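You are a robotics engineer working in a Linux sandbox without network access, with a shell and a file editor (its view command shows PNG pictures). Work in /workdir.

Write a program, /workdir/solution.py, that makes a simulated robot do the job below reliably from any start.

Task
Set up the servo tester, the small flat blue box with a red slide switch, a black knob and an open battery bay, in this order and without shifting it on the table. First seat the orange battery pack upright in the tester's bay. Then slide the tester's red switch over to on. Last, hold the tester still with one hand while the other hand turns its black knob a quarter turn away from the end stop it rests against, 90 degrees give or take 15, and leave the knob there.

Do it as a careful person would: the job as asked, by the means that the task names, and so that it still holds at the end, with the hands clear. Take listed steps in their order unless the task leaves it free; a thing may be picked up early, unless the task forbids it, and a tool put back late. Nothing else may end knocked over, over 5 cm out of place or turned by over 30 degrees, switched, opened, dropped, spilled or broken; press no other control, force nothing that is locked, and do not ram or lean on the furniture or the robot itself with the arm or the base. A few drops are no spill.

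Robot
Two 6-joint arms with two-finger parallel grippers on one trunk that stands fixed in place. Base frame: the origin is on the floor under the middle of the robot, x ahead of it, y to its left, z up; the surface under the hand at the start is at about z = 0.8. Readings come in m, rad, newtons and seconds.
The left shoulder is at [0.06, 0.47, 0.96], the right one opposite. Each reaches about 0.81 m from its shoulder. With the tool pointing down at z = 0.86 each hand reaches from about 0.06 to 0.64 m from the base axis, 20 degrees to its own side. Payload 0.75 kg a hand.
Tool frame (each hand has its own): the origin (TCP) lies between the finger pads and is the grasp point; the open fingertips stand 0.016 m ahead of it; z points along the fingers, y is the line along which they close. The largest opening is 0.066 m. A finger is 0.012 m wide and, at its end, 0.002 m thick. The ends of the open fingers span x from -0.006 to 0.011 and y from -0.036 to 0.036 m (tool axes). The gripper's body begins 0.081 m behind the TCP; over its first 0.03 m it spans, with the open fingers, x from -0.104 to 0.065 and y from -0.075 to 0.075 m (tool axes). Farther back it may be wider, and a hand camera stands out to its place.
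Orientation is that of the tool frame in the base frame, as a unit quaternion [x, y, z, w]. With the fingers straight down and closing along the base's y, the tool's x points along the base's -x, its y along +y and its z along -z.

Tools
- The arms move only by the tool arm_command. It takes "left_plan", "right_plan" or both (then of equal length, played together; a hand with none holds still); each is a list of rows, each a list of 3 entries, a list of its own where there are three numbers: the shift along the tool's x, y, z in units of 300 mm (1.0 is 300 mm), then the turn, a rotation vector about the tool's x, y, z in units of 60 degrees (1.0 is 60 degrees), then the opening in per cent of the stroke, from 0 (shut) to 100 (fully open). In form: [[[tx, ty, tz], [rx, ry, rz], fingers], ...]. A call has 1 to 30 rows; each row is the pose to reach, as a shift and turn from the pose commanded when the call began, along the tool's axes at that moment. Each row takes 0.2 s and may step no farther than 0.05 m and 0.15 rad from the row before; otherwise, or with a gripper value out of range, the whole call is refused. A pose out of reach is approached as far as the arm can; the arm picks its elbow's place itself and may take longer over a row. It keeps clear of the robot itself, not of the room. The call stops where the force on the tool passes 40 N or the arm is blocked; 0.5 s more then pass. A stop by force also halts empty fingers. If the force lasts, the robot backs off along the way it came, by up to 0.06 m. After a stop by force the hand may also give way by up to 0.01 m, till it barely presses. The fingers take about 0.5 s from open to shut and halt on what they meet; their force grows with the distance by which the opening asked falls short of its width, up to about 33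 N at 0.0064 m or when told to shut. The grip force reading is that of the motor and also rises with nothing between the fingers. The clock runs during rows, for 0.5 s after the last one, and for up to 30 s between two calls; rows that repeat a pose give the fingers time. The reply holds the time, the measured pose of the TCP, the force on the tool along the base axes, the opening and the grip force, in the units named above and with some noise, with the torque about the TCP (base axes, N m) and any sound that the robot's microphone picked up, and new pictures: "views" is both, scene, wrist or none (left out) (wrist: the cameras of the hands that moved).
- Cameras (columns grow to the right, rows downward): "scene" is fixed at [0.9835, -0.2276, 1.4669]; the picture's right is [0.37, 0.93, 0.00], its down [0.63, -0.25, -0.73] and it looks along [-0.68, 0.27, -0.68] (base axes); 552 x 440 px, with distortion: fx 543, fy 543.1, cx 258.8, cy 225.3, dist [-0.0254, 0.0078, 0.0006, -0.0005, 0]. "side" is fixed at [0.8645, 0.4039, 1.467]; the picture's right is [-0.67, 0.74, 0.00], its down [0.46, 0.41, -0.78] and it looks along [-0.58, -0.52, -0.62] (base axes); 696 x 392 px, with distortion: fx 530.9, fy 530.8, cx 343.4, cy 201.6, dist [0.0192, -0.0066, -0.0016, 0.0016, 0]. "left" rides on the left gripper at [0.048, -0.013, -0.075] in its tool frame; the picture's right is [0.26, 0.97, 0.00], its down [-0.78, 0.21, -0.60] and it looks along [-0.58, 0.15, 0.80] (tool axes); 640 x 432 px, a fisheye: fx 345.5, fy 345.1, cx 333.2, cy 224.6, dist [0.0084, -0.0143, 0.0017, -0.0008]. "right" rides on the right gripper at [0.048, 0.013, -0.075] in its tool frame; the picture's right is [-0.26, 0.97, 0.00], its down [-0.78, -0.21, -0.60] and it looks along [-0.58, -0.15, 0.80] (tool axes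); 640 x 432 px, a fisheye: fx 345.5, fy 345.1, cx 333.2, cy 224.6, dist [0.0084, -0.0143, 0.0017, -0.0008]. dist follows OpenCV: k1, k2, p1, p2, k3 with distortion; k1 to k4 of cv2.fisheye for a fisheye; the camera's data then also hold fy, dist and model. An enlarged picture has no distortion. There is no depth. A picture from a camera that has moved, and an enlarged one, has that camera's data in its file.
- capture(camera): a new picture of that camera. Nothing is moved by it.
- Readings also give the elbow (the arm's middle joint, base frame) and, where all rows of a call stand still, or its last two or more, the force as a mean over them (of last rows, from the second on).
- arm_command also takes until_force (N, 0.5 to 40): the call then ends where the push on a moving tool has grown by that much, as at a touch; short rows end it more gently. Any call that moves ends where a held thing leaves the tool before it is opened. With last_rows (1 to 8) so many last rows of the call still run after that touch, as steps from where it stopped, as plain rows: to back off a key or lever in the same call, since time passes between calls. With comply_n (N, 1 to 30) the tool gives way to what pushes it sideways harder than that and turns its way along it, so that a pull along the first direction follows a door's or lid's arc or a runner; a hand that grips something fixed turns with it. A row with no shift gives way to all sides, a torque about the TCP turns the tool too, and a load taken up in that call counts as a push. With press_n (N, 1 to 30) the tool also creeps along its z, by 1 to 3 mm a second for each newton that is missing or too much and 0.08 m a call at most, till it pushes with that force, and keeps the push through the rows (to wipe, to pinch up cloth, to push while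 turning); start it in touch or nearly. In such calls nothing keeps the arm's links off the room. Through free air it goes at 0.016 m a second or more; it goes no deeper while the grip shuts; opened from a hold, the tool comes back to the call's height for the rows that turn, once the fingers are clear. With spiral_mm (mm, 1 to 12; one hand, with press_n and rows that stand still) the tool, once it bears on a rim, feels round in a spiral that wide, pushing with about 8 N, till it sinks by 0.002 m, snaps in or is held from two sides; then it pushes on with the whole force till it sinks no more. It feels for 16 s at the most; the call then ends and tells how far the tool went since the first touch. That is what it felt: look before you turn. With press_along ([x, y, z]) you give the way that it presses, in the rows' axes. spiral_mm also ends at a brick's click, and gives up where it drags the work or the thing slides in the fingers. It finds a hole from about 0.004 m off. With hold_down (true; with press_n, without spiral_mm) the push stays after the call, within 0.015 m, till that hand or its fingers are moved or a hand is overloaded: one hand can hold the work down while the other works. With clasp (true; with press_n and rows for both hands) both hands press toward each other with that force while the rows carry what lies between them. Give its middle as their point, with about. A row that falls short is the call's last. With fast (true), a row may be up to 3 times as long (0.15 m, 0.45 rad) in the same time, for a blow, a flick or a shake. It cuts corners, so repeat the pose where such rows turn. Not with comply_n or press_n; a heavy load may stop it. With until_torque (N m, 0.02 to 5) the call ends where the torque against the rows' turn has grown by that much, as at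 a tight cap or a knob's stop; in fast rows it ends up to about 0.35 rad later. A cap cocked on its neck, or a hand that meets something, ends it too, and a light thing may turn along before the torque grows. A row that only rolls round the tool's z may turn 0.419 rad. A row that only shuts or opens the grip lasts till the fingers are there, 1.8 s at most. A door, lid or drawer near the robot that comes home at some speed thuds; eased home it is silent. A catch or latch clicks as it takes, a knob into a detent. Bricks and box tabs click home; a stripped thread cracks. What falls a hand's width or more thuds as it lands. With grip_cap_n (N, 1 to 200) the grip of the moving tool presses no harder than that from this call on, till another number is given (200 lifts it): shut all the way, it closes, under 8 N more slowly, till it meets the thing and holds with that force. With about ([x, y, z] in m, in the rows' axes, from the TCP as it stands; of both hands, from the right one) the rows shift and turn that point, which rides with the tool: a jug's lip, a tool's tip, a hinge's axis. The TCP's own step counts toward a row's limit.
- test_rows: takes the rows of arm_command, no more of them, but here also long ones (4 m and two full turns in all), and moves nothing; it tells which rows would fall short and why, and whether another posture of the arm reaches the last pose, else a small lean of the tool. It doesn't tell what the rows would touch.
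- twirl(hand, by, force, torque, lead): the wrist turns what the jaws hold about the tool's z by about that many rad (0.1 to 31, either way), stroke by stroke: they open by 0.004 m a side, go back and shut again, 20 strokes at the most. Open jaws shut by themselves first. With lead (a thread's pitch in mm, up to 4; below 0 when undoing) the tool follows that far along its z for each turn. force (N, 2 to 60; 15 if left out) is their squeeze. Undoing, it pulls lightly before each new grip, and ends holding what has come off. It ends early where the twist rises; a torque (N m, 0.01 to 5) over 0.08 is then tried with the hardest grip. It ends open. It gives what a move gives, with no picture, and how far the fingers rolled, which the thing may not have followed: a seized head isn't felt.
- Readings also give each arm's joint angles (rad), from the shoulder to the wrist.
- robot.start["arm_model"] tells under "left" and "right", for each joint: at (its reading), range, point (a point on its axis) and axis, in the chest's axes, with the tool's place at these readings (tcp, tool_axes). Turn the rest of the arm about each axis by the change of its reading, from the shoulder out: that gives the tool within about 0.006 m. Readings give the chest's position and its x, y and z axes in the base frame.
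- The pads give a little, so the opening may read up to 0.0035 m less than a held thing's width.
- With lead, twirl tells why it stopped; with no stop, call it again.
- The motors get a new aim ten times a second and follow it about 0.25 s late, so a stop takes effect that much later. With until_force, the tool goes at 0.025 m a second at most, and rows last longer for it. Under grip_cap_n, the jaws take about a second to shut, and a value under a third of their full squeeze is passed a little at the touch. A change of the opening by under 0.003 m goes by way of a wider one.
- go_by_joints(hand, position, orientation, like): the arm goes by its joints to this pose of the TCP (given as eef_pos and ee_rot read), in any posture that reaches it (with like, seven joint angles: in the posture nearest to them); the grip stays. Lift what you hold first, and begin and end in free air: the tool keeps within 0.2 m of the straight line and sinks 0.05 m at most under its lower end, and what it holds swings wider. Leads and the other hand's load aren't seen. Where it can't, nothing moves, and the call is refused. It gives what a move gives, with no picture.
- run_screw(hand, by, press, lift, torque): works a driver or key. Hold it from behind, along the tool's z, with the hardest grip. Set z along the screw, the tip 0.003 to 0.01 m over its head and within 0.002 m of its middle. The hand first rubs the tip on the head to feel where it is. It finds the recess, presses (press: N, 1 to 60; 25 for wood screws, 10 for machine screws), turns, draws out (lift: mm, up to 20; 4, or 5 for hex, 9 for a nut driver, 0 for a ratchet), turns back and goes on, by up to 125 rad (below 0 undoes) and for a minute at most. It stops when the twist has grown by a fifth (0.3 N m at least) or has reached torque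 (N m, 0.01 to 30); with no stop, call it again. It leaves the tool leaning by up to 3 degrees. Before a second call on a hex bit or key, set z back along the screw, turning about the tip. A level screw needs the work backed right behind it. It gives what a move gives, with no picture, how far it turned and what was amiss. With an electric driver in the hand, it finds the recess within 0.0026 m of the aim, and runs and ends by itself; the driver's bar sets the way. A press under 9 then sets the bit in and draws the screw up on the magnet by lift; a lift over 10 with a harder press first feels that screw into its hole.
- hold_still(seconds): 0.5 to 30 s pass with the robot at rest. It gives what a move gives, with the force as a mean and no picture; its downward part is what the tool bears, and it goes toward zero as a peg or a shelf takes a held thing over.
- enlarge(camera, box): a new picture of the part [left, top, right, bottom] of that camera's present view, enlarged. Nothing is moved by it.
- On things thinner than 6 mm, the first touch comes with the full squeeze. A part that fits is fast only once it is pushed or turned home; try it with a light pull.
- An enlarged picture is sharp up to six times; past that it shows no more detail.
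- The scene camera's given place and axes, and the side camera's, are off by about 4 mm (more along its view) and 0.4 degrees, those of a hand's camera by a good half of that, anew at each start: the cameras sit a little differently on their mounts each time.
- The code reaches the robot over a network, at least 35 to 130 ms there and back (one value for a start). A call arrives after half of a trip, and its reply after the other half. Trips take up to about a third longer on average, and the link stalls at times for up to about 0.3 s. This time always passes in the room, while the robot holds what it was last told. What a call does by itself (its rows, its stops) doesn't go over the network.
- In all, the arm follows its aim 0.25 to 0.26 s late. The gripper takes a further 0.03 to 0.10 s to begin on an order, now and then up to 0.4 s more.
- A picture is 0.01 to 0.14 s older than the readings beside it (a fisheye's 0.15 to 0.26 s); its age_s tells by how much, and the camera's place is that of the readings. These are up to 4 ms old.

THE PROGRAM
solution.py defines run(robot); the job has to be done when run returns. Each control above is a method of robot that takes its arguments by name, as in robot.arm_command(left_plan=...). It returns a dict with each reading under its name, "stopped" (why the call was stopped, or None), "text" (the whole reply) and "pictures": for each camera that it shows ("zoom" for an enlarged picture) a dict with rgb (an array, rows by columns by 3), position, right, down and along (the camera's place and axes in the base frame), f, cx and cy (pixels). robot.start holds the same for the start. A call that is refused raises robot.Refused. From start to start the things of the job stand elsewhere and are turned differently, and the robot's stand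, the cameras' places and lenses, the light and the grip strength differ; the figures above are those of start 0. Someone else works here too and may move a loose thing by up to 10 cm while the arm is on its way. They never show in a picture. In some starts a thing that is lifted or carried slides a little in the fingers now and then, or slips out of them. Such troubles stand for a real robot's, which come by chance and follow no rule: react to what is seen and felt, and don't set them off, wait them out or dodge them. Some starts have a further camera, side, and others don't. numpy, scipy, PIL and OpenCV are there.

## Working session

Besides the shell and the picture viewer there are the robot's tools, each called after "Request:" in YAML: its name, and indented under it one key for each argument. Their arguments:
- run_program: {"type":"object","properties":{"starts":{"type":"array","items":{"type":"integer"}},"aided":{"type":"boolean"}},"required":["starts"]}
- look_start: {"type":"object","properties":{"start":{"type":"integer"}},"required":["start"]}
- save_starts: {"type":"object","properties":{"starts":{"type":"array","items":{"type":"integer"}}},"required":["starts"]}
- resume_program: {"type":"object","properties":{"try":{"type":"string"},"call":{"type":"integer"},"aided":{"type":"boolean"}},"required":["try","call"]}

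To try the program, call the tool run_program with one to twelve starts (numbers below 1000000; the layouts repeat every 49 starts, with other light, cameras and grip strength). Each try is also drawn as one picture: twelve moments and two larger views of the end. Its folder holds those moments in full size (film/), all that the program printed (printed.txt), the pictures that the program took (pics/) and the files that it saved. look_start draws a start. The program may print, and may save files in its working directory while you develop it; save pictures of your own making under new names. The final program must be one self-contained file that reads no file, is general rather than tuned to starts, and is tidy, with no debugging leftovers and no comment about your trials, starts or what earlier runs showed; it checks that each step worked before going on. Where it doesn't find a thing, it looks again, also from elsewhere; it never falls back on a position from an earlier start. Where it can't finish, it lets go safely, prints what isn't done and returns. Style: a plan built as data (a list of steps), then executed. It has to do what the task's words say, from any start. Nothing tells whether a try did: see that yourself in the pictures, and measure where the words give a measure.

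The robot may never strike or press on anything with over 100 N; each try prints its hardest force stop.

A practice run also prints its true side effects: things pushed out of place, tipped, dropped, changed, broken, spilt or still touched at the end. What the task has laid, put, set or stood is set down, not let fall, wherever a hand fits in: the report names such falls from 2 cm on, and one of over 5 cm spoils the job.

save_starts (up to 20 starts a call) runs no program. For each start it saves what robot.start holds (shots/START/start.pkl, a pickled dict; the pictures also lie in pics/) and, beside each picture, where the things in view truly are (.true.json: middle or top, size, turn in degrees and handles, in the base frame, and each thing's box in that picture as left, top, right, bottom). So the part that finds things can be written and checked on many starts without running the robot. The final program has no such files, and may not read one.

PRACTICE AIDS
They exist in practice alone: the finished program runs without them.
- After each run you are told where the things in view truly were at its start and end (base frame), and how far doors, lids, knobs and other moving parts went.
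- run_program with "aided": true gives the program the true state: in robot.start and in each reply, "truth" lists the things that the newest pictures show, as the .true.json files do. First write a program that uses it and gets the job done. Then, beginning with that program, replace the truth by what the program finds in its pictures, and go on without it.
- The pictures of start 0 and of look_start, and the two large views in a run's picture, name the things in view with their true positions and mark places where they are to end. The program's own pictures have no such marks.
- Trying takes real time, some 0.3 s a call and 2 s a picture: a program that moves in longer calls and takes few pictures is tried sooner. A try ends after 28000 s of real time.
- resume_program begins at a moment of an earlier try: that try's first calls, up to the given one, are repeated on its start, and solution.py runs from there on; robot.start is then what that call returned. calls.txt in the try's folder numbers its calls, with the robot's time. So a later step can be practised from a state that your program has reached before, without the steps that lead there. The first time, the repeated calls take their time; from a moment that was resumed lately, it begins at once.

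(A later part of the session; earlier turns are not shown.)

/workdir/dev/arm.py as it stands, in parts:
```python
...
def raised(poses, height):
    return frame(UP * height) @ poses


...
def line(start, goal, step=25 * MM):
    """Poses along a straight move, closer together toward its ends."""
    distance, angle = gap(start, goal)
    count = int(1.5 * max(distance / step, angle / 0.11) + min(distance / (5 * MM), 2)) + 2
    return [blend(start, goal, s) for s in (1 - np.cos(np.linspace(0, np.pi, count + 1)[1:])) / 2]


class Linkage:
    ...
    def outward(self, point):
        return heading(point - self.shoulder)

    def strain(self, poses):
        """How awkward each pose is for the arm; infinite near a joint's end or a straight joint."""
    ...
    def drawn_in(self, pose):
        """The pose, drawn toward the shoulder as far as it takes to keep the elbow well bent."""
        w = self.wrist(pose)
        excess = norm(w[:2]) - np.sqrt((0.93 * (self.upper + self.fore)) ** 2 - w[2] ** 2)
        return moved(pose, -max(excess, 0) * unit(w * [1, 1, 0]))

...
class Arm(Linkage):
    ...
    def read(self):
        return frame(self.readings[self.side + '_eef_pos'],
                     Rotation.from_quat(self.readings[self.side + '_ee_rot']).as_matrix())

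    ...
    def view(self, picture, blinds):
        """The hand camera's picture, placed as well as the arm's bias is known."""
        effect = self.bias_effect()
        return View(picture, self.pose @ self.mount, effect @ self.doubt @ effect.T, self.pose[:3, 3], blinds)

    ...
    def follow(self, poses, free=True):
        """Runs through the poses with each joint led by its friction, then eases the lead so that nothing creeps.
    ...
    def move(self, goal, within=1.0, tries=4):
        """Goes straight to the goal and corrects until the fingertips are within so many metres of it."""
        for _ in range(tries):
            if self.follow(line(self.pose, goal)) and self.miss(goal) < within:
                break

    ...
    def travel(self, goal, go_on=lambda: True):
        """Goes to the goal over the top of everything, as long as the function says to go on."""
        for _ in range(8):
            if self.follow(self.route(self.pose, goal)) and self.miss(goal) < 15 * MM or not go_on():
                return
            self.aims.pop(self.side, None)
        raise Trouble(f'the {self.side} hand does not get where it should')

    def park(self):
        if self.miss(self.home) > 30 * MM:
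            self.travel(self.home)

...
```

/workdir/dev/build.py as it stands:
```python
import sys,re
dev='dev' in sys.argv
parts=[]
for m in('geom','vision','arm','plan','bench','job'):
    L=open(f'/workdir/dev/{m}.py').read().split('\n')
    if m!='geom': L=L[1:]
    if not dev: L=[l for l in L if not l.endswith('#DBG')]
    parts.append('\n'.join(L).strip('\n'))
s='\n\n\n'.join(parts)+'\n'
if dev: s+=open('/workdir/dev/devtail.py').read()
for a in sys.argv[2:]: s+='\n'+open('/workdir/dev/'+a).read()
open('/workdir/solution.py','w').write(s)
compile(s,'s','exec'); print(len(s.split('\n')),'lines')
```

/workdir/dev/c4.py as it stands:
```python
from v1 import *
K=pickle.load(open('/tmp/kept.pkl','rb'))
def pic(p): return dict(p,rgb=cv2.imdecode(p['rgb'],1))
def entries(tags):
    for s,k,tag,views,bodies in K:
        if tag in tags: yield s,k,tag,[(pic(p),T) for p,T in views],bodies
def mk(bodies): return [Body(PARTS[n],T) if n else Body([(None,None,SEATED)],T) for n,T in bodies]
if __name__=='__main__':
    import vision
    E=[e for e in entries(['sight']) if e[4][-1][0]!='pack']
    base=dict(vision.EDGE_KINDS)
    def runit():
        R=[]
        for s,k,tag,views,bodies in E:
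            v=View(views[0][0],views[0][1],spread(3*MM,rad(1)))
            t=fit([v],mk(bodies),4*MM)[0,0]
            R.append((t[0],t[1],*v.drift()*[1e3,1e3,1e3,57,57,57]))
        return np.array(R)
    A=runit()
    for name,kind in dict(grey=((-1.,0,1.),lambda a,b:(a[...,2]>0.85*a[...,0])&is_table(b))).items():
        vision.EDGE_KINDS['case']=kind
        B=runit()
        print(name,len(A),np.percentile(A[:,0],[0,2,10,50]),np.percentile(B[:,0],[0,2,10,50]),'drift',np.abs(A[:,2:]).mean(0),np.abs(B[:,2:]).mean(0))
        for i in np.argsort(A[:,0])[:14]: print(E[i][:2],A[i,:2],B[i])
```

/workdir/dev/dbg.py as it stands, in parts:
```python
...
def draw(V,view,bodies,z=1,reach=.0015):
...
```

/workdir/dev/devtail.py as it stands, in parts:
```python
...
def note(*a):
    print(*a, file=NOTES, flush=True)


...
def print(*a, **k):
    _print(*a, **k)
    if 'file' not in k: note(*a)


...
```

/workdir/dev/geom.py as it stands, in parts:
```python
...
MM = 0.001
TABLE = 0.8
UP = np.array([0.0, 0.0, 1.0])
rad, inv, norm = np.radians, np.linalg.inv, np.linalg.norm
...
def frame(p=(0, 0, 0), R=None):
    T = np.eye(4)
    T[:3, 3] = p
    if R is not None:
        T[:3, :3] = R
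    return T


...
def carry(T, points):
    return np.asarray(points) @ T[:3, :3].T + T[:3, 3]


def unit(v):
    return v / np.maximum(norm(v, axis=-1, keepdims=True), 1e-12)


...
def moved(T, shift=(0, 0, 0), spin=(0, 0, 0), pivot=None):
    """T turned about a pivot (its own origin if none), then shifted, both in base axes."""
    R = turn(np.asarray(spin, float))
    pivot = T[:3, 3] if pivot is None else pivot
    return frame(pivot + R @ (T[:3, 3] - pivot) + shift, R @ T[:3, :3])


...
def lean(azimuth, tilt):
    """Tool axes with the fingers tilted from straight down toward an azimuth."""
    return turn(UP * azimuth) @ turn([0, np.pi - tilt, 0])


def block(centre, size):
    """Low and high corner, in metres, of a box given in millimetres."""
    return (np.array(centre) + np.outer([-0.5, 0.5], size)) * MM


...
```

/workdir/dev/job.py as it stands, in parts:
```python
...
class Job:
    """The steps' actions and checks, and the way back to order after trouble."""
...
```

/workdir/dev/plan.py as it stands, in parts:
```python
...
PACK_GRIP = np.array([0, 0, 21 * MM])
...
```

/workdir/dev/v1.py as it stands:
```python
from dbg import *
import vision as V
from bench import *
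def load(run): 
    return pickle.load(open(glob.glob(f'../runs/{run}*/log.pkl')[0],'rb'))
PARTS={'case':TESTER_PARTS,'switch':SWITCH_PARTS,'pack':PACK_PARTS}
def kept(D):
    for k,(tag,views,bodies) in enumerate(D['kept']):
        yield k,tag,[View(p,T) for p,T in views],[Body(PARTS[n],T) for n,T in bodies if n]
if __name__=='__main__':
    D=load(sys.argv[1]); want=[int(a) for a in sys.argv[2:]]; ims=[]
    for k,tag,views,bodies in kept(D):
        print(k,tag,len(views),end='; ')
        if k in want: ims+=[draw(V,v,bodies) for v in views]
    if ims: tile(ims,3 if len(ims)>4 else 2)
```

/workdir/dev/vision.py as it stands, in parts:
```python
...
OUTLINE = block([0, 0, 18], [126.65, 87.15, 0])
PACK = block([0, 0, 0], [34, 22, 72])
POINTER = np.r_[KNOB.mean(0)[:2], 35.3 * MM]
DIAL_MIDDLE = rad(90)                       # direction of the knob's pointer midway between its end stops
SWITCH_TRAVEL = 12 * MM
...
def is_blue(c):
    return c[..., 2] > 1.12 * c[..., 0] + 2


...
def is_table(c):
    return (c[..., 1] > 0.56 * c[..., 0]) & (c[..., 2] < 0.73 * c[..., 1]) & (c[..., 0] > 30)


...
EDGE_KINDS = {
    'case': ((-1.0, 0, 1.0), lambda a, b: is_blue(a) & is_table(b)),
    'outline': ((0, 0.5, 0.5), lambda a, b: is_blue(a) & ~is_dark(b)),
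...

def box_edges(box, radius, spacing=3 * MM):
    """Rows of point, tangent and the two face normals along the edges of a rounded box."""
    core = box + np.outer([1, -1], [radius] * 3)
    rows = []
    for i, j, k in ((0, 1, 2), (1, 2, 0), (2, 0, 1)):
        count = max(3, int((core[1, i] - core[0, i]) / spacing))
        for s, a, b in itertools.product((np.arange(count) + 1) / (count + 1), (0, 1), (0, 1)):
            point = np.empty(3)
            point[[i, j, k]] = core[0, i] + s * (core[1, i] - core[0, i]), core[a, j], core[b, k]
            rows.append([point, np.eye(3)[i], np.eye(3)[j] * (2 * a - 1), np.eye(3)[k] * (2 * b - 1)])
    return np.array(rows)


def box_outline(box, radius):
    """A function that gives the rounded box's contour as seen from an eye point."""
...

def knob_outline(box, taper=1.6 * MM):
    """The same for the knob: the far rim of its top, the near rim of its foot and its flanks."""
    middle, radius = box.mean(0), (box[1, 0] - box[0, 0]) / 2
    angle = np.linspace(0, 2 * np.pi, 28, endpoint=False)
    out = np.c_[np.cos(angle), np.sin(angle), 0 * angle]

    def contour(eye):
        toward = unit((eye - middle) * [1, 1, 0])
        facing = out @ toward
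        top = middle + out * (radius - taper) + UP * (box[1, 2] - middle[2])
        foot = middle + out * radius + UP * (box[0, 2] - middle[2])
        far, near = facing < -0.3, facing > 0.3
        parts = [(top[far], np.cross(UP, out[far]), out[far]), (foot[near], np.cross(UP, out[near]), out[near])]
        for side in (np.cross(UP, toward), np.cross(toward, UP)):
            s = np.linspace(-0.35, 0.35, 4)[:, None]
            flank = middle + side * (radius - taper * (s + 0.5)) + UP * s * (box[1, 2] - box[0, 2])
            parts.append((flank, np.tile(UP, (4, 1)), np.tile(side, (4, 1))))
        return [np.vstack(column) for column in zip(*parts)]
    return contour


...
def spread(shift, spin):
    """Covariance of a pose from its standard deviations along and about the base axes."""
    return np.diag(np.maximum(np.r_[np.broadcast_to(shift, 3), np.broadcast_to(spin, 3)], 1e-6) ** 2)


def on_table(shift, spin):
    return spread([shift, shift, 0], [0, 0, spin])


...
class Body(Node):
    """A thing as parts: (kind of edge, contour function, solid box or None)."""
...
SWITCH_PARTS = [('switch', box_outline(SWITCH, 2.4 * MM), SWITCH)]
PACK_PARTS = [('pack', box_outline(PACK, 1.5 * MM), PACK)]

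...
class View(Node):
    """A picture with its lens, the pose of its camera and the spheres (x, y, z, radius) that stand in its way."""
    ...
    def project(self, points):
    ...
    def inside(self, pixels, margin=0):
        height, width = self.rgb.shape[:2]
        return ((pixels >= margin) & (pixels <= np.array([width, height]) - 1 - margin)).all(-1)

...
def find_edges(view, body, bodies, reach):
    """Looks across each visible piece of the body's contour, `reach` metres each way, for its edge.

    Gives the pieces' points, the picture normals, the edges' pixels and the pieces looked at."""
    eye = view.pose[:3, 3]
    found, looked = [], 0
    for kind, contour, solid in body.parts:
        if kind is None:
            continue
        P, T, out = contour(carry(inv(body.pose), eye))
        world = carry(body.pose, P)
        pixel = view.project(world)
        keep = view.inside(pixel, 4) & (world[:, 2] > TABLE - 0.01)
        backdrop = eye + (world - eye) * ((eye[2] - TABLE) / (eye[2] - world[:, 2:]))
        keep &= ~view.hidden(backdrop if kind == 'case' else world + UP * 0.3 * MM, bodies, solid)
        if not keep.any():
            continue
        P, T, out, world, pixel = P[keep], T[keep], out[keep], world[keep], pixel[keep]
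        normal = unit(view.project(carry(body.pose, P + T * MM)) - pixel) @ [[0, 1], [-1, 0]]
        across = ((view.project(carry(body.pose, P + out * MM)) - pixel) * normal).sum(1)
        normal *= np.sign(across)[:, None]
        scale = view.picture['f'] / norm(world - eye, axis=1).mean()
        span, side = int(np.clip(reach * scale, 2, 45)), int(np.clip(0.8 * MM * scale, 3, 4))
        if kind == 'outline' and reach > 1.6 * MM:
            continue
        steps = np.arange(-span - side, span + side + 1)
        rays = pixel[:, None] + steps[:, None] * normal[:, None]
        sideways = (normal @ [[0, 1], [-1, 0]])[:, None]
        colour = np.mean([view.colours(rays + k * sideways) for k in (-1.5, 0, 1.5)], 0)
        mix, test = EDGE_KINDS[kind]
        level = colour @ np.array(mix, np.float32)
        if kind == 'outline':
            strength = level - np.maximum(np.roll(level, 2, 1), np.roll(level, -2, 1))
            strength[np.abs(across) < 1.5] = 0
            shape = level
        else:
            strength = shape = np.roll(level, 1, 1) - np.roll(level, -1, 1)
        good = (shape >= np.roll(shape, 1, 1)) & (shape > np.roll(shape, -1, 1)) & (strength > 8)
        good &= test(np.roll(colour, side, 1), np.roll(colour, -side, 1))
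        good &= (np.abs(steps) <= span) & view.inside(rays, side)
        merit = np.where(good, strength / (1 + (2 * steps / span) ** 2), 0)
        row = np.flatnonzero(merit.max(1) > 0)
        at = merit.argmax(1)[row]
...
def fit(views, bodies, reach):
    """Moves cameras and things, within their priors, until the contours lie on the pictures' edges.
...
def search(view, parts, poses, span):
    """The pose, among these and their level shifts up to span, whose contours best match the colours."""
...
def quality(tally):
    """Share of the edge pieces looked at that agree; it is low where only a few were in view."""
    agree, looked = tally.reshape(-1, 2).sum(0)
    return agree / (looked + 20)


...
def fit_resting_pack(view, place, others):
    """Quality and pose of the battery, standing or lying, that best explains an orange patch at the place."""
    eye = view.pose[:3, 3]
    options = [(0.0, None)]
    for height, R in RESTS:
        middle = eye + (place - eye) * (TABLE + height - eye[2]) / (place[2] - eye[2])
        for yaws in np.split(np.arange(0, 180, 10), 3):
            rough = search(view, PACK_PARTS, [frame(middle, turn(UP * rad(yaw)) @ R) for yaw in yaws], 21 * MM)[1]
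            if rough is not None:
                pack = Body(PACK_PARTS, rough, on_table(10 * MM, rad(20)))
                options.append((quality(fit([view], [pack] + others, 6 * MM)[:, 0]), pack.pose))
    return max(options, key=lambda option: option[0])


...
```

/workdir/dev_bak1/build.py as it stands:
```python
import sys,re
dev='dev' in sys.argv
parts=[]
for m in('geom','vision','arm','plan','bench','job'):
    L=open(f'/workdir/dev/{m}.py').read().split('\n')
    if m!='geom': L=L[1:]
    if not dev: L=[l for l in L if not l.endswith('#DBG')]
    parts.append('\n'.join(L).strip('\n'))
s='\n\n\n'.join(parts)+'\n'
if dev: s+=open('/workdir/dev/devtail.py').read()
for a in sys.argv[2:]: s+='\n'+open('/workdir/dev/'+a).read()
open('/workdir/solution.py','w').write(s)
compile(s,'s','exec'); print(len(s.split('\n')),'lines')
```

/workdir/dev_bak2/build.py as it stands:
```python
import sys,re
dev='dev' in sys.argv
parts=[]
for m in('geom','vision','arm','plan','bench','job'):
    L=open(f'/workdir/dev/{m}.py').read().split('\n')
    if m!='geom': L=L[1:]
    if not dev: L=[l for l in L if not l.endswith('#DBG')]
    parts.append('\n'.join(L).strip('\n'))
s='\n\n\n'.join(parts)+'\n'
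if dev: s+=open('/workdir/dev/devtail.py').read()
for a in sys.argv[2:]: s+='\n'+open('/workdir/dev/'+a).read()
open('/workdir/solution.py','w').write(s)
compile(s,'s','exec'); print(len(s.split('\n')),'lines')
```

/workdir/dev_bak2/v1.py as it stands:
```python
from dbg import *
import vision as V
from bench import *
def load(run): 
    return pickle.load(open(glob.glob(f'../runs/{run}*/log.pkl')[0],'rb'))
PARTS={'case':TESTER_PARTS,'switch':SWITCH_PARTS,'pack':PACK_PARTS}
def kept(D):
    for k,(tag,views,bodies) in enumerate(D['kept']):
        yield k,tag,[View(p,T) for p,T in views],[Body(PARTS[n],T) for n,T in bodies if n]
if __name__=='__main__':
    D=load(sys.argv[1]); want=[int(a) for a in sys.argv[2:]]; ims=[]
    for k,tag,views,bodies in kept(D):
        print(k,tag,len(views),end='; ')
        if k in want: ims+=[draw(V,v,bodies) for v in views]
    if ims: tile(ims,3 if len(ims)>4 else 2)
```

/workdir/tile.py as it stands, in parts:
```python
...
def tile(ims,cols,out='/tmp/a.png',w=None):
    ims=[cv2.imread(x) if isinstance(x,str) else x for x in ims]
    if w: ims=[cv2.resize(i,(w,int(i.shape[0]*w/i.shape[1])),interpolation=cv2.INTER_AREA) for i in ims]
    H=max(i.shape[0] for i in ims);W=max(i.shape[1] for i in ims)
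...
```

View /tmp/a.png

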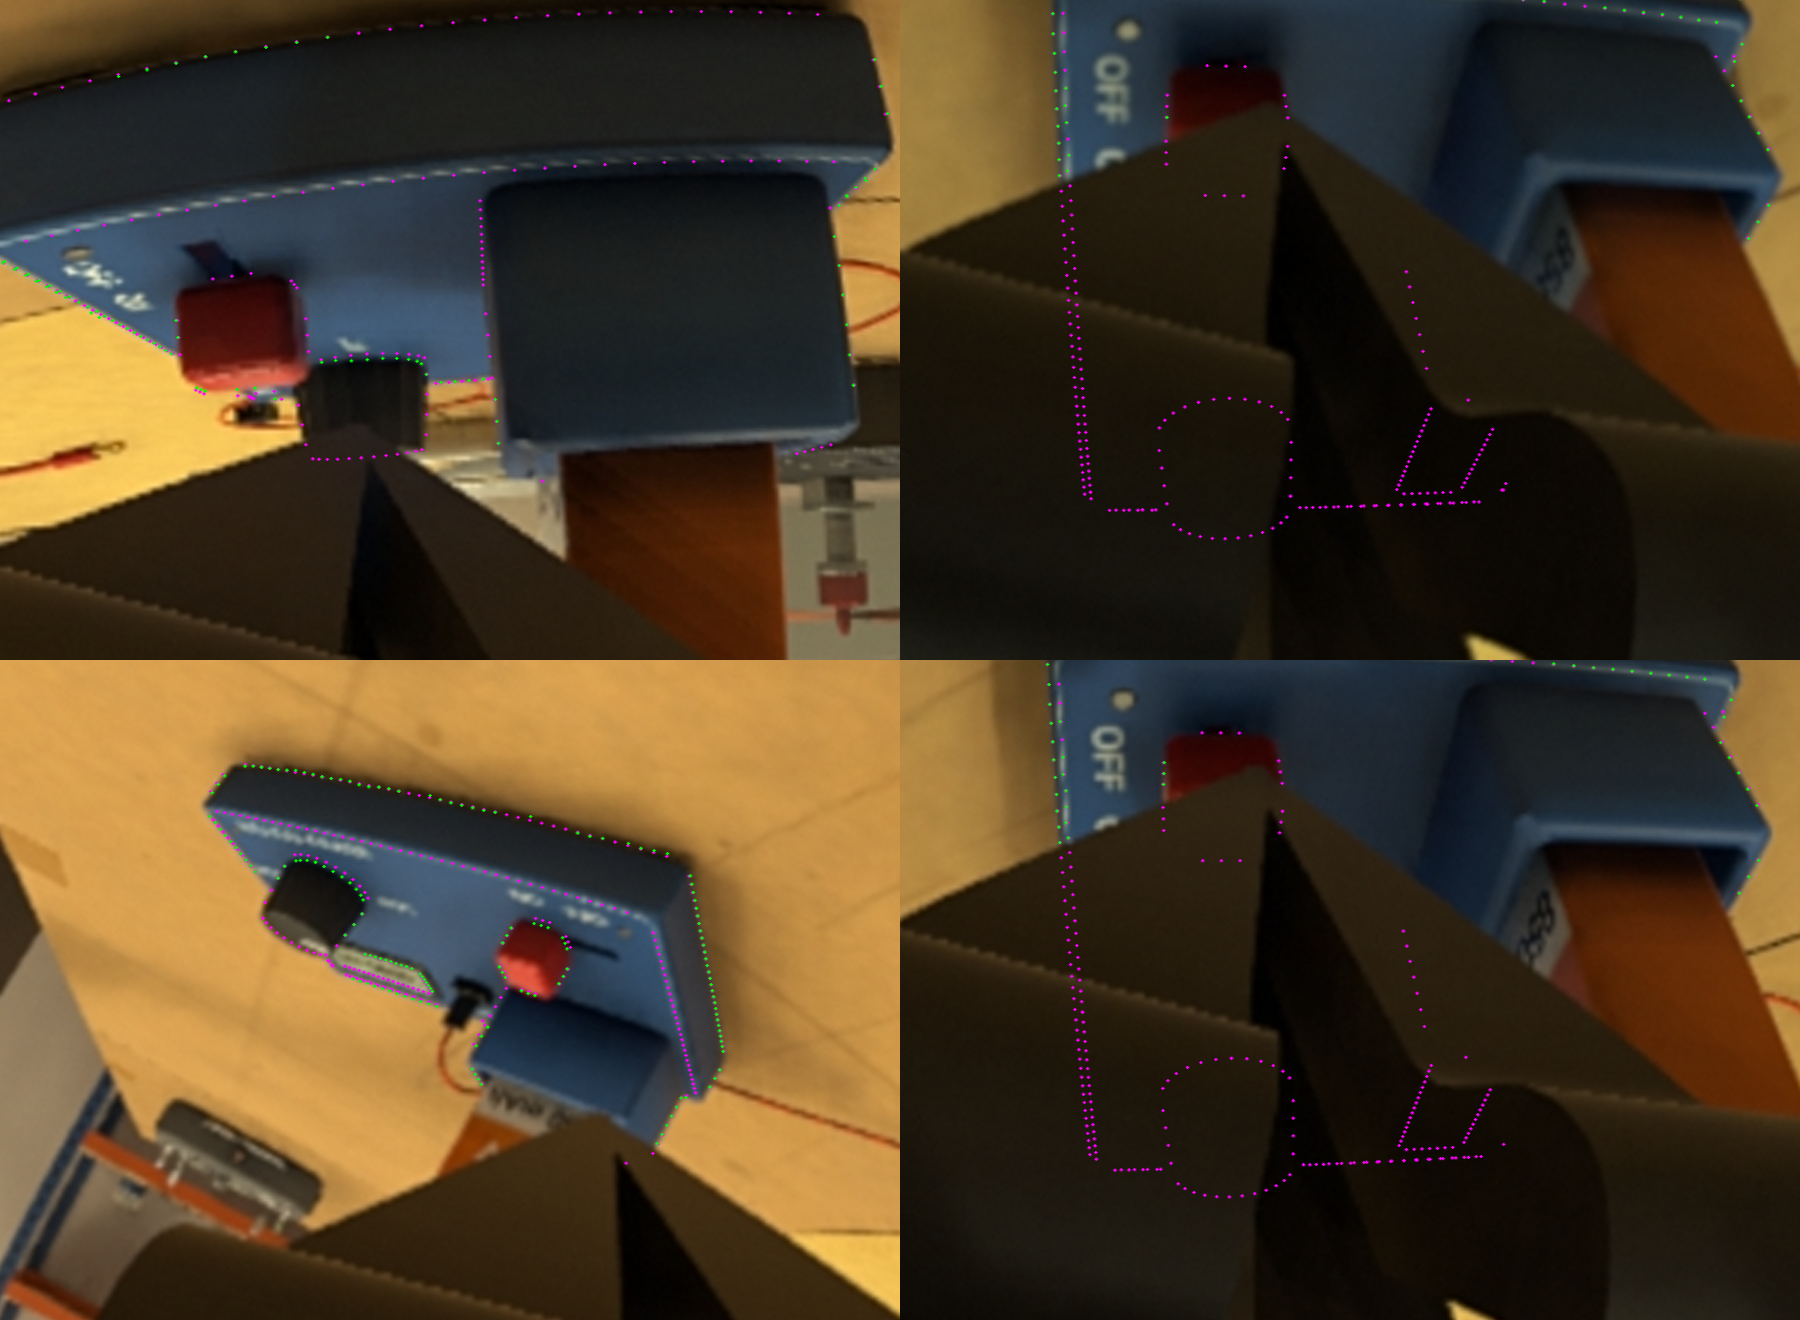

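```bash
cd /workdir; for d in runs/02[1-4]*; do grep -B2 "^lowered" $d/notes.txt | grep -A2 "^off" | head -3 | sed -E 's/terms.*//; s/^ *[0-9.]+ [lr] n ?[0-9]+//; s/^off \[[^]]*\]/off/; s/^lowered.*//' | tr '\n' ' '; echo ${d##*start}; done | cut -c1-150; grep -B12 "does not go" runs/024_start490029/notes.txt | cut -c1-200
```

```text
off [ -0.1  -0.3 -37.5]  way -+++-- miss [ 1  0 -4  5  4 -1] mm [1.1 0.9 1.5]   23
off [ -0.3   0.9 -36.7]  way 0+++-- miss [ 0  2 -9 -2  6  8] mm [0.4 0.3 1.9]   32
off [  0.8   0.3 -40.3]  way 0+-++- miss [ 0  0 -7 -1  2  0] mm [ 0.6 -1.1  2.5]   37
off [ -0.4  -0.9 -37.4]  way 0+++-- miss [ 1  2 -4 -2  3  5] mm [0.2 0.5 0.2]   39
off [ -0.7   0.4 -38.2]  way ++--++ miss [-1  0  5 -5  1  8] mm [-1.7 -0.5 -1.5]   49
off [ -0.2   0.3 -35.8]  way 0++--+ miss [  0 -10  -3 -15  -4   0] mm [3.1 0.5 7.9]   77
off [ -0.5   0.3 -35.1]  way -+++-+ miss [ 1  7 -2  3  3 -3] mm [ 0.3  0.9 -3.4]   103
off [  0.5  -0.3 -35.5]  way 0++--- miss [ 1  6 -7  2  7 -3] mm [ 0.6  0.3 -1.5]   153
off [  0.7   0.8 -35.9]  way 0++--+ miss [-1  4 -2 -2 -1 -1] mm [-0.2 -0.8 -1.6]   205
off [  0.1   0.5 -36.1]  way 0++0-+ miss [ 0  7 -3  1  0 -3] mm [ 0.6 -0.1 -2.9]   257
off [ -0.    0.2 -35.7]  way 0++--+ miss [ 1  3  1  0 -4  2] mm [ 0.7  0.6 -2. ]   308
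off [  0.5   0.8 -34.5]  way -+++-- miss [ 1  3  4 -4 -2  4] mm [-0.3  0.7 -3.2]   359
off [ -0.3  -0.4 -36.9]  way 0++0-- miss [ 0 -3 10  3 -5 -6] mm [-0.9  1.  -1.7]   410
off [  0.5   0.8 -35.8]  way 0++--+ miss [-1  4  2 -3 -2  4] mm [-1.  -0.2 -3.6]   460
off [  0.    0.3 -36.3]  way 0+++-- miss [ 1  0 -2 -2  0  3] mm [0.2 0.3 0.6]   51
off [ -0.6   0.8 -35.5]  way 0++0-0 miss [ 1  0 -2 -5  6  2] mm [-0.6  0.4  0.3]   510
off [ -0.7   0.5 -34.7]  way +++--+ miss [  0 -10  -4  -6   0  -5] mm [ 0.5 -1.7  7.9]   560
off [  0.1  -0.5 -36. ]  way +++--+ miss [ 0 -1  4  1 -2  3] mm [-0.6  0.4 -0.9]   610
off [  0.5  -0.1 -35. ]  way ++++-- miss [-1  2 -3  0  5  0] mm [-0.1 -0.2 -0.2]   1016
off [ -0.    0.1 -37.1]  way 00++-- miss [ 1 -1 -1  0  1  3] mm [ 0.5 -0.   1.2]   1018
off [  0.1  -0.2 -36.6]  way 0++--+ miss [ 1 -2  4 -2 -5 -2] mm [ 0.4  0.2 -0. ]   147026
off [  0.4   0.5 -36.2]  way 0+++-- miss [-1 -7 -9  3  1  3] mm [2.2 1.  7.2]   490029
off [  0.8   0.8 -35.6]  way -+++-- miss [-2 -1  2  1 -3 -1] mm [-0.3 -0.6 -0.2]   490031
off [  3.4  -9.  -33.2]  way --++-- miss [ 2  3  2 -4  0  6] mm [ 0.2  0.7 -1.4]   49024
off [ -0.6   0.  -36.2]  way 0+++-- miss [ 2  3  2  0 -2  0] mm [ 0.7  1.  -2.2]   980033
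off [  0.6   1.  -37.4]  way +++--+ miss [ 0 -2  5 -1 -3  1] mm [-0.6  0.5 -0.5]   980034
off [  0.1   1.  -37.2]  way -+0+-+ miss [ 1  5 -2  1  4  0] mm [ 0.4  1.2 -2.1]   980035
off [ -0.1   1.  -35.6]  way -+++-- miss [ 0  0  0  5  1 -6] mm [ 0.4  0.5 -0.2]   98025
off [ -1.1   0.  -35.8]  way -+++-- miss [ 0  2  1  1  1 -4] mm [-0.1  0.6 -1.9]   983
off [  0.5   0.4 -31.8]  way 0++--+ miss [ 1  0  3 -3 -1  3] mm [-0.4  0.2 -0.9]   984
    28.4 r n 3 way 0--+0- miss [-1  2 -8  5  3 -7] mm [0.1 1.4 1.6] terms [[0, 2], [18, 19], [12, 8], [0, 2], [-2, 3], [-2, 1]]
    30.2 r n 3 way 0-+--+ miss [-1  0 -4 -1  2  0] mm [0.7 0.2 0.9] terms [[0, 2], [18, 19], [11, 9], [0, 1], [-1, 3], [-2, 1]]
sight right ['0.66', '0.66'] [65 78] [-0.2  0.2 -0.3  0.1 -0.  -0. ] surprise 0 sd [1.8 1.5 0.2] pack [0.0 -0.3 0.0 | -0.0 0.0 0.2]
gripped 0.0331 0.034000000000000016 [-0.9 -0.4 -0.3 | 0.3 0.0 0.1]
    39.6 r n30 way -+++-- miss [-4 11  0 -2  1 -1] mm [ 0.7 -2.5 -6.4] terms [[-1, 1], [23, 18], [11, 9], [-2, 1], [0, 3], [-3, 1]]
track [[52, 70], [35, 67], [0, 0]] tester [[55, 109], [242, 291], [49, 148]] [-0.0 -1.0 1.2 | -0.3 0.7 1.1] sd [0.2 0.3 0.3 0.5 0.4 1.3] view [-0.2 -0.3  0.8  0.1  0.1 -0. ]
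    41.9 r n 4 way +-++-- miss [-2  2  0 -1  3 -1] mm [-0.  -1.3 -1.1] terms [[-1, 1], [24, 18], [11, 9], [-2, 1], [2, 3], [-3, 1]]
    43.9 r n 4 way ++++-- miss [ 1  0 -1 -4  0  4] mm [-0.   0.  -0.2] terms [[-1, 1], [24, 18], [11, 9], [-4, 2], [2, 3], [-1, 1]]
track [[49, 70], [38, 67], [0, 0]] tester [[56, 112], [244, 300], [49, 149]] [0.4 0.5 0.0 | 0.3 -0.1 -0.1] sd [0.2 0.3 0.3 0.5 0.4 1.3] view [ 0.3  0.3  0.1 -0.  -0.1 -0.1]
off [0.3 0.4 -0.2 | 0.1 -0.1 -0.2] [  0.4   0.5 -36.2]
    46.8 r n 7 way 0+++-- miss [-1 -7 -9  3  1  3] mm [2.2 1.  7.2] terms [[-1, 1], [24, 18], [11, 9], [-4, 2], [2, 3], [-1, 1]]
lowered [-4.0 -2.3 -6.0 | 0.7 -0.5 -0.1] [2.2 1.  7.2]
While trying to seat the battery pack in the bay: the battery pack does not go down.
```

```bash
cd /workdir/dev; cat > e5.py <<'E'
def plain_run(robot):
    job = Job(robot)
    rng = np.random.default_rng(1)
    for arm in job.arms: arm.park()
    for trial in range(12):
        arm = job.arms[trial // 6]
        s = np.sign(arm.shoulder[1])
        while True:
            p = np.array([rng.uniform(.4, .56), s * rng.uniform(-.08, .15), 0.97])
            goal = frame(p, lean(arm.outward(p) + rng.uniform(-.7, .7), rad(rng.uniform(5, 45))))
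            if arm.strain(goal) < 1.2: break
        for mode in ('A', 'B', 'C'):
            arm.travel(arm.drawn_in(moved(goal, [-.04, .05 * s, .05])))
            arm.travel(raised(goal, 22 * MM))
            out = []
            if mode == 'A':
                arm.move(raised(goal, 14 * MM)); arm.move(raised(goal, 7 * MM), MM)
                out.append((arm.pose - raised(goal, 7 * MM))[:3, 3])
                pose = raised(goal, -4 * MM)
                arm.follow(line(arm.pose, pose, 8 * MM), free=False)
                out.append((arm.pose - pose)[:3, 3])
            else:
                offset = np.zeros(3)
                for h in (14, 8, 2, -4):
                    pose = raised(goal, h * MM)
                    arm.follow(line(arm.pose, moved(pose, -offset), 8 * MM), free=mode == 'C')
                    out.append((arm.pose - pose)[:3, 3])
                    offset += out[-1] * (0.7 if mode == 'B' else 0)
            note('EXP', mode, np.round(np.array(out) * 1e3, 1).tolist())
        if trial == 5: arm.park()
E
python3 build.py dev e5.py
```

```text
1677 lines
```

Request:
run_program:
  starts: [1,7,10]
  aided: true

```text
start 1: the program ran to its end; ended at 507 s after 225 calls; force stops 0; side effects: none; picture: runs/025_start1/film.png
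truly, at the start (base frame, m): battery pack middle [0.42, 0.229, 0.836], turned 168.0 degrees; servo tester bay top [0.489, -0.044, 0.822], turned 119.0 degrees; servo tester switch middle [0.533, -0.029, 0.825], slid to 0.0 (shut 0.0, open 0.012); servo tester middle [0.49, 0.0, 0.822], turned 119.0 degrees; servo tester knob middle [0.489, 0.038, 0.826], turned to -70.0 degrees (shut -70.0, open 70.0); extension lead plug middle [0.474, -0.009, 0.825], turned 119.0 degrees
truly, at the end (base frame, m): battery pack middle [0.42, 0.229, 0.836], turned 168.0 degrees; servo tester bay top [0.489, -0.044, 0.822], turned 119.0 degrees; servo tester switch middle [0.533, -0.029, 0.825], slid to 0.0 (shut 0.0, open 0.012); servo tester middle [0.49, 0.0, 0.822], turned 119.0 degrees; servo tester knob middle [0.489, 0.038, 0.826], turned to -70.0 degrees (shut -70.0, open 70.0); extension lead plug middle [0.474, -0.009, 0.825], turned 119.0 degrees; servo extension lead middle [0.655, -0.025, 0.808]; banana plug middle [0.694, -0.121, 0.803], turned 107.0 degrees; extension lead socket middle [0.738, -0.025, 0.803], turned -90.0 degrees; banana plug middle [0.774, -0.111, 0.803], turned 108.0 degrees; test lead middle [0.758, -0.233, 0.802]; throttle knob middle [0.79, 0.128, 0.838], turned to -60.0 degrees (shut -60.0, open 60.0)
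truly, parts that move: servo tester switch slides from 0 (shut) to 12 (open) mm: 0 at the start, 0 to 0 on the way, 0 at the end; servo tester knob turns from -70 (shut) to 70 (open) degrees: -70 at the start, -70 to -70 on the way, -70 at the end; thrust stand arming switch slides from 0 (shut) to 12 (open) mm: 0 at the start, 0 to 0 on the way, 0 at the end; throttle knob turns from -60 (shut) to 60 (open) degrees: -60 at the start, -60 to -60 on the way, -60 at the end; port aileron turns from -18 (shut) to 18 (open) degrees: 0 at the start, 0 to 0 on the way, 0 at the end
calls 225 pictures 0 clock 506.8

start 7: the program ran to its end; ended at 504 s after 222 calls; force stops 0; side effects: none; picture: runs/025_start7/film.png
truly, at the start (base frame, m): battery pack middle [0.459, 0.14, 0.836], turned 125.0 degrees; servo tester bay top [0.501, -0.066, 0.822], turned -102.0 degrees; servo tester switch middle [0.458, -0.049, 0.825], slid to 0.0 (shut 0.0, open 0.012); servo tester middle [0.472, -0.099, 0.822], turned -102.0 degrees; servo tester knob middle [0.448, -0.129, 0.826], turned to -70.0 degrees (shut -70.0, open 70.0); extension lead plug middle [0.49, -0.103, 0.825], turned -102.0 degrees; banana plug middle [0.694, -0.121, 0.803], turned 107.0 degrees
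truly, at the end (base frame, m): battery pack middle [0.459, 0.14, 0.836], turned 125.0 degrees; servo tester bay top [0.501, -0.066, 0.822], turned -102.0 degrees; servo tester switch middle [0.458, -0.049, 0.825], slid to 0.0 (shut 0.0, open 0.012); servo tester middle [0.472, -0.099, 0.822], turned -102.0 degrees; servo tester knob middle [0.448, -0.129, 0.826], turned to -70.0 degrees (shut -70.0, open 70.0); extension lead plug middle [0.49, -0.103, 0.825], turned -102.0 degrees; servo extension lead middle [0.678, -0.024, 0.805]; banana plug middle [0.694, -0.121, 0.803], turned 107.0 degrees; extension lead socket middle [0.739, -0.025, 0.803], turned -90.0 degrees; banana plug middle [0.774, -0.111, 0.803], turned 108.0 degrees; test lead middle [0.758, -0.233, 0.802]; throttle knob middle [0.79, 0.128, 0.838], turned to -60.0 degrees (shut -60.0, open 60.0)
truly, parts that move: servo tester switch slides from 0 (shut) to 12 (open) mm: 0 at the start, 0 to 0 on the way, 0 at the end; servo tester knob turns from -70 (shut) to 70 (open) degrees: -70 at the start, -70 to -70 on the way, -70 at the end; thrust stand arming switch slides from 0 (shut) to 12 (open) mm: 0 at the start, 0 to 0 on the way, 0 at the end; throttle knob turns from -60 (shut) to 60 (open) degrees: -60 at the start, -60 to -60 on the way, -60 at the end; port aileron turns from -18 (shut) to 18 (open) degrees: 0 at the start, 0 to 0 on the way, 0 at the end; second folding propeller half turns from 0 (shut) to 85 (open) degrees: -0 at the start, -0 to -0 on the way, -0 at the end
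calls 222 pictures 0 clock 504.1

start 10: the program ran to its end; ended at 502 s after 215 calls; force stops 0; side effects: none; picture: runs/025_start10/film.png
truly, at the start (base frame, m): battery pack middle [0.422, 0.283, 0.836], turned -141.0 degrees; servo tester bay top [0.514, -0.085, 0.822], turned 7.0 degrees; servo tester switch middle [0.511, -0.131, 0.825], slid to 0.0 (shut 0.0, open 0.012); servo tester middle [0.554, -0.102, 0.822], turned 7.0 degrees; servo tester knob middle [0.59, -0.116, 0.826], turned to -70.0 degrees (shut -70.0, open 70.0); extension lead plug middle [0.552, -0.084, 0.825], turned 7.0 degrees
truly, at the end (base frame, m): battery pack middle [0.422, 0.283, 0.836], turned -141.0 degrees; servo tester bay top [0.514, -0.085, 0.822], turned 7.0 degrees; servo tester switch middle [0.511, -0.131, 0.825], slid to 0.0 (shut 0.0, open 0.012); servo tester middle [0.554, -0.102, 0.822], turned 7.0 degrees; servo tester knob middle [0.59, -0.116, 0.826], turned to -70.0 degrees (shut -70.0, open 70.0); extension lead plug middle [0.552, -0.084, 0.825], turned 7.0 degrees; servo extension lead middle [0.711, 0.032, 0.805]; banana plug middle [0.744, -0.071, 0.803], turned 107.0 degrees; extension lead socket middle [0.789, 0.025, 0.803], turned -90.0 degrees; test lead middle [0.808, -0.183, 0.802]; banana plug middle [0.824, -0.061, 0.803], turned 108.0 degrees
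truly, parts that move: servo tester switch slides from 0 (shut) to 12 (open) mm: 0 at the start, 0 to 0 on the way, 0 at the end; servo tester knob turns from -70 (shut) to 70 (open) degrees: -70 at the start, -70 to -70 on the way, -70 at the end; throttle knob turns from -60 (shut) to 60 (open) degrees: -60 at the start, -60 to -60 on the way, -60 at the end; thrust stand arming switch slides from 0 (shut) to 12 (open) mm: 0 at the start, 0 to 0 on the way, 0 at the end
calls 215 pictures 0 clock 501.8
```

```bash
cd /workdir; cat > dev/x5.py <<'E'
import sys,glob,json,numpy as np
np.set_printoptions(precision=2,suppress=True,linewidth=200)
R={}
for f in glob.glob(f'/workdir/runs/{sys.argv[1]}*/notes.txt'):
    for l in open(f):
        if l.startswith('EXP'): R.setdefault(l[4],[]).append(json.loads(l[6:]))
for m,v in R.items():
    v=np.array(v); lat=np.linalg.norm(v[...,:2],axis=-1)
    print(m,len(v),'lat rms',np.sqrt((lat**2).mean(0)),'max',lat.max(0),'z rms',np.sqrt((v[...,2]**2).mean(0)),'zmax',np.abs(v[...,2]).max(0))
E
python3 dev/x5.py 025; grep -h "EXP B" runs/025_start1/notes.txt
```

```text
A 36 lat rms [0.74 0.98] max [2.02 1.84] z rms [1.38 1.55] zmax [5.4 3.4]
B 36 lat rms [1.08 0.89 0.96 1.02] max [2.81 2.02 1.92 2.44] z rms [1.95 1.87 1.77 2.02] zmax [5.8 4.7 4.3 4.7]
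C 36 lat rms [0.97 1.04 1.07 1.  ] max [1.7  1.97 1.92 2.01] z rms [1.85 1.92 1.46 1.13] zmax [4.5 6.2 4.9 2.9]
EXP B [[-0.2, -2.8, 0.4], [-0.3, -0.3, -0.2], [-0.9, 1.7, -1.8], [0.7, 0.3, -0.5]]
EXP B [[-0.7, 0.4, -1.9], [0.2, -0.3, 1.4], [1.4, 0.4, 3.9], [-1.0, 0.5, -3.5]]
EXP B [[-0.8, -0.4, 2.0], [-0.2, 0.4, -1.3], [-0.2, 0.1, -1.1], [-1.1, 0.3, 0.1]]
EXP B [[-0.2, 0.2, -3.9], [0.3, -0.3, -0.8], [-0.1, 0.2, 1.4], [0.6, -0.5, -0.3]]
EXP B [[0.0, -0.3, -5.2], [0.4, 0.9, -0.4], [-0.9, -0.5, -2.7], [0.0, -0.7, 3.1]]
EXP B [[1.0, -0.4, 2.6], [-0.3, -0.4, -3.6], [-0.6, -0.1, -0.2], [-0.0, 1.2, -1.7]]
EXP B [[0.2, -1.2, 0.2], [-0.1, -0.5, -0.5], [-0.7, -0.8, -0.1], [0.2, 1.1, 0.3]]
EXP B [[-0.3, -0.3, -0.5], [0.3, 0.9, 0.3], [-0.3, 0.1, -1.7], [-0.0, 0.1, 0.7]]
EXP B [[2.1, 1.3, 2.2], [-0.5, 0.0, 0.2], [0.6, -0.1, 0.9], [-0.8, -1.0, -2.6]]
EXP B [[-0.2, -0.5, -5.8], [0.1, 1.0, 3.5], [-0.2, 0.4, 4.3], [0.0, 0.6, -4.7]]
EXP B [[0.3, 0.3, 0.7], [-0.2, 0.6, -0.0], [-0.6, -0.3, -0.3], [0.0, -0.9, -2.5]]
EXP B [[0.8, 0.5, -0.1], [-0.9, -1.2, -2.8], [0.2, 0.3, 3.6], [-1.1, -0.5, 0.6]]
```

```bash
cd /workdir/dev; python3 - <<'E'
import re
s=open('vision.py').read()
s=s.replace("""PACK = block([0, 0, 0], [34, 22, 72])
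""","""PACK = block([0, 0, 0], [34, 22, 72])
LABEL = block([0, 0, -14.3], [26, 22, 20.4])
""")
s=s.replace("""lambda a, b: is_blue(a) & is_table(b)),""","""lambda a, b: (a[..., 2] > 0.85 * a[..., 0]) & is_table(b)),""")
s=s.replace('''def knob_outline(''','''def label_outline(box):
    """The same for the upper and lower border of the battery's label, on the wide face that is turned to the eye."""
    def contour(eye):
        rows = np.array([[(x, box[int(eye[1] > 0), 1], box[end, 2]), (1, 0, 0), UP * (1 - 2 * end)]
                         for x in np.linspace(*box[:, 0], 8) for end in (0, 1)])
        facing = unit(eye - rows[:, 0])[:, 1] * np.sign(eye[1])
        return rows[facing > 0.3].transpose(1, 0, 2)
    return contour


def knob_outline(''')
s=s.replace("""PACK_PARTS = [('pack', box_outline(PACK, 1.5 * MM), PACK)]""","""PACK_PARTS = [('pack', box_outline(PACK, 1.5 * MM), PACK), ('pack', label_outline(LABEL), PACK)]""")
s=s.replace("""        if kind is None:
            continue
        P, T, out = contour(carry(inv(body.pose), eye))
        world = carry(body.pose, P)
        pixel = view.project(world)
        keep = view.inside(pixel, 4) & (world[:, 2] > TABLE - 0.01)
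""","""        if kind is None or kind == 'outline' and reach > 1.6 * MM:
            continue
        P, T, out = contour(carry(inv(body.pose), eye))
        world = carry(body.pose, P)
        pixel = view.project(world)
        normal = unit(view.project(carry(body.pose, P + T * MM)) - pixel) @ [[0, 1], [-1, 0]]
        across = ((view.project(carry(body.pose, P + out * MM)) - pixel) * normal).sum(1)
        keep = view.inside(pixel, 4) & (world[:, 2] > TABLE - 0.01) & (np.abs(across) >= LEAST_DETAIL.get(kind, 0))
""")
s=s.replace("""        P, T, out, world, pixel = P[keep], T[keep], out[keep], world[keep], pixel[keep]
        normal = unit(view.project(carry(body.pose, P + T * MM)) - pixel) @ [[0, 1], [-1, 0]]
        across = ((view.project(carry(body.pose, P + out * MM)) - pixel) * normal).sum(1)
        normal *= np.sign(across)[:, None]
""","""        P, world, pixel, normal = P[keep], world[keep], pixel[keep], (normal * np.sign(across)[:, None])[keep]
""")
s=s.replace("""        if kind == 'outline' and reach > 1.6 * MM:
            continue
        steps""","""        steps""")
s=s.replace("""            strength[np.abs(across) < 1.5] = 0
""","")
s=s.replace("""

def box_edges(""","""LEAST_DETAIL = {'outline': 1.5, 'display': 0.4}     # pixels per millimetre that it takes to make out the finer kinds


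def box_edges(""")
s=s.replace("""rough = search(view, PACK_PARTS, [""","""rough = search(view, PACK_PARTS[:1], [""").replace("""pack = Body(PACK_PARTS, rough, on_table(10""","""pack = Body(PACK_PARTS[:1], rough, on_table(10""")
open('vision.py','w').write(s)
E
cat > c6.py <<'E'
from c4 import *
import time
rng=np.random.default_rng(0)
E=list(entries(['track']))
def one(views,bodies,start,parts,reach):
    vs=[View(views[0][0],views[0][1],spread(1*MM,rad(.4)))]+[View(*v) for v in views[1:]]
    pack=Body(parts,start,spread(4*MM,rad(6)))
    t=fit(vs,[pack]+mk(bodies[1:]),reach)
    return quality(t[:,0]),pack.pose
res=[]
for s,k,tag,views,bodies in E[int(sys.argv[1])::2]:
    if len(views)<3: continue
    T0=bodies[0][1]
    q0,T=one(views,bodies,T0,PACK_PARTS,2.5*MM)
    qb,_=one(views,bodies,T0,PACK_PARTS[:1],2.5*MM)
    cam=views[0][1]; y=cam[:3,0]; y=T[:3,np.abs(y@T[:3,:2]).argmax()]
    piv=carry(T,PACK_GRIP)
    S=moved(T,UP*rng.uniform(0,8)*MM+rng.normal(0,1.5*MM,3),y*rng.uniform(-.2,.2),piv)
    err=lambda P:norm(carry(P,-UP*.036)-carry(T,-UP*.036))*1e3
    a=one(views,bodies,S,PACK_PARTS[:1],10*MM); b=one(views,bodies,S,PACK_PARTS,10*MM)
    t0=time.time()
    c=max((one(views,bodies,moved(S,-UP*sag,y*sw,piv),PACK_PARTS,4*MM) for sw in (0,-.15,.15) for sag in (0,6*MM)),key=lambda o:o[0])
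    print(s,k,'q %.2f box %.2f d %.1f | old %.2f %.1f | label %.2f %.1f | multi %.2f %.1f  t%.1f'%(q0,qb,err(T0),a[0],err(a[1]),b[0],err(b[1]),c[0],err(c[1]),time.time()-t0),flush=True)
E
(OMP_NUM_THREADS=1 python3 c6.py 0 > /tmp/o0 & OMP_NUM_THREADS=1 python3 c6.py 1 > /tmp/o1; wait); cat /tmp/o0 /tmp/o1 | awk '$8>0.7||$12>1||$16>1||$20>1'; cat /tmp/o0 /tmp/o1 | wc -l
```

```text
23 6 q 0.55 box 0.37 d 2.8 | old 0.52 0.2 | label 0.56 0.2 | multi 0.57 0.1  t0.7
205 8 q 0.35 box 0.35 d 1.2 | old 0.34 0.7 | label 0.34 0.7 | multi 0.35 0.7  t0.8
49024 7 q 0.27 box 0.28 d 0.7 | old 0.28 0.3 | label 0.27 0.0 | multi 0.43 17.0  t0.7
49024 6 q 0.31 box 0.31 d 0.0 | old 0.30 0.1 | label 0.31 0.3 | multi 0.32 11.3  t0.7
63
```

```bash
cd /workdir/dev; cat > c7.py <<'E'
from c4 import *
import vision
ims=[]
for s,k,tag,views,bodies in entries(['track']):
    if s=='49024' and k in (6,7):
        T=bodies[0][1]; best=(0,)
        for sw in (0,-.15,.15):
            vs=[View(views[0][0],views[0][1],spread(2*MM,rad(.6)))]+[View(*v) for v in views[1:]]
            pack=Body(PACK_PARTS,moved(T,0*UP,T[:3,0]*sw,carry(T,PACK_GRIP)),spread(4*MM,rad(6)))
            t=fit(vs,[pack]+mk(bodies[1:]),6*MM)
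            print(k,sw,t[:,0].tolist(),np.degrees(np.arccos(pack.pose[2,2])))
            if quality(t[:,0])>best[0]: best=quality(t[:,0]),vs,pack
        ims+=[draw(vision,v,[best[2]]) for v in best[1]]
tile(ims,3)
E
python3 c7.py
```

```text
6 0 [[23, 63], [45, 78], [12, 94]] 10.60950518611879
6 -0.15 [[45, 78], [45, 94], [12, 94]] 1.0389819934091922
6 0.15 [[25, 63], [44, 78], [13, 94]] 10.645060673718492
7 0 [[18, 59], [38, 78], [15, 94]] 5.433312849883821
7 -0.15 [[40, 78], [61, 94], [25, 94]] 9.532180083465427
7 0.15 [[20, 59], [40, 78], [14, 94]] 5.467061742313388
```

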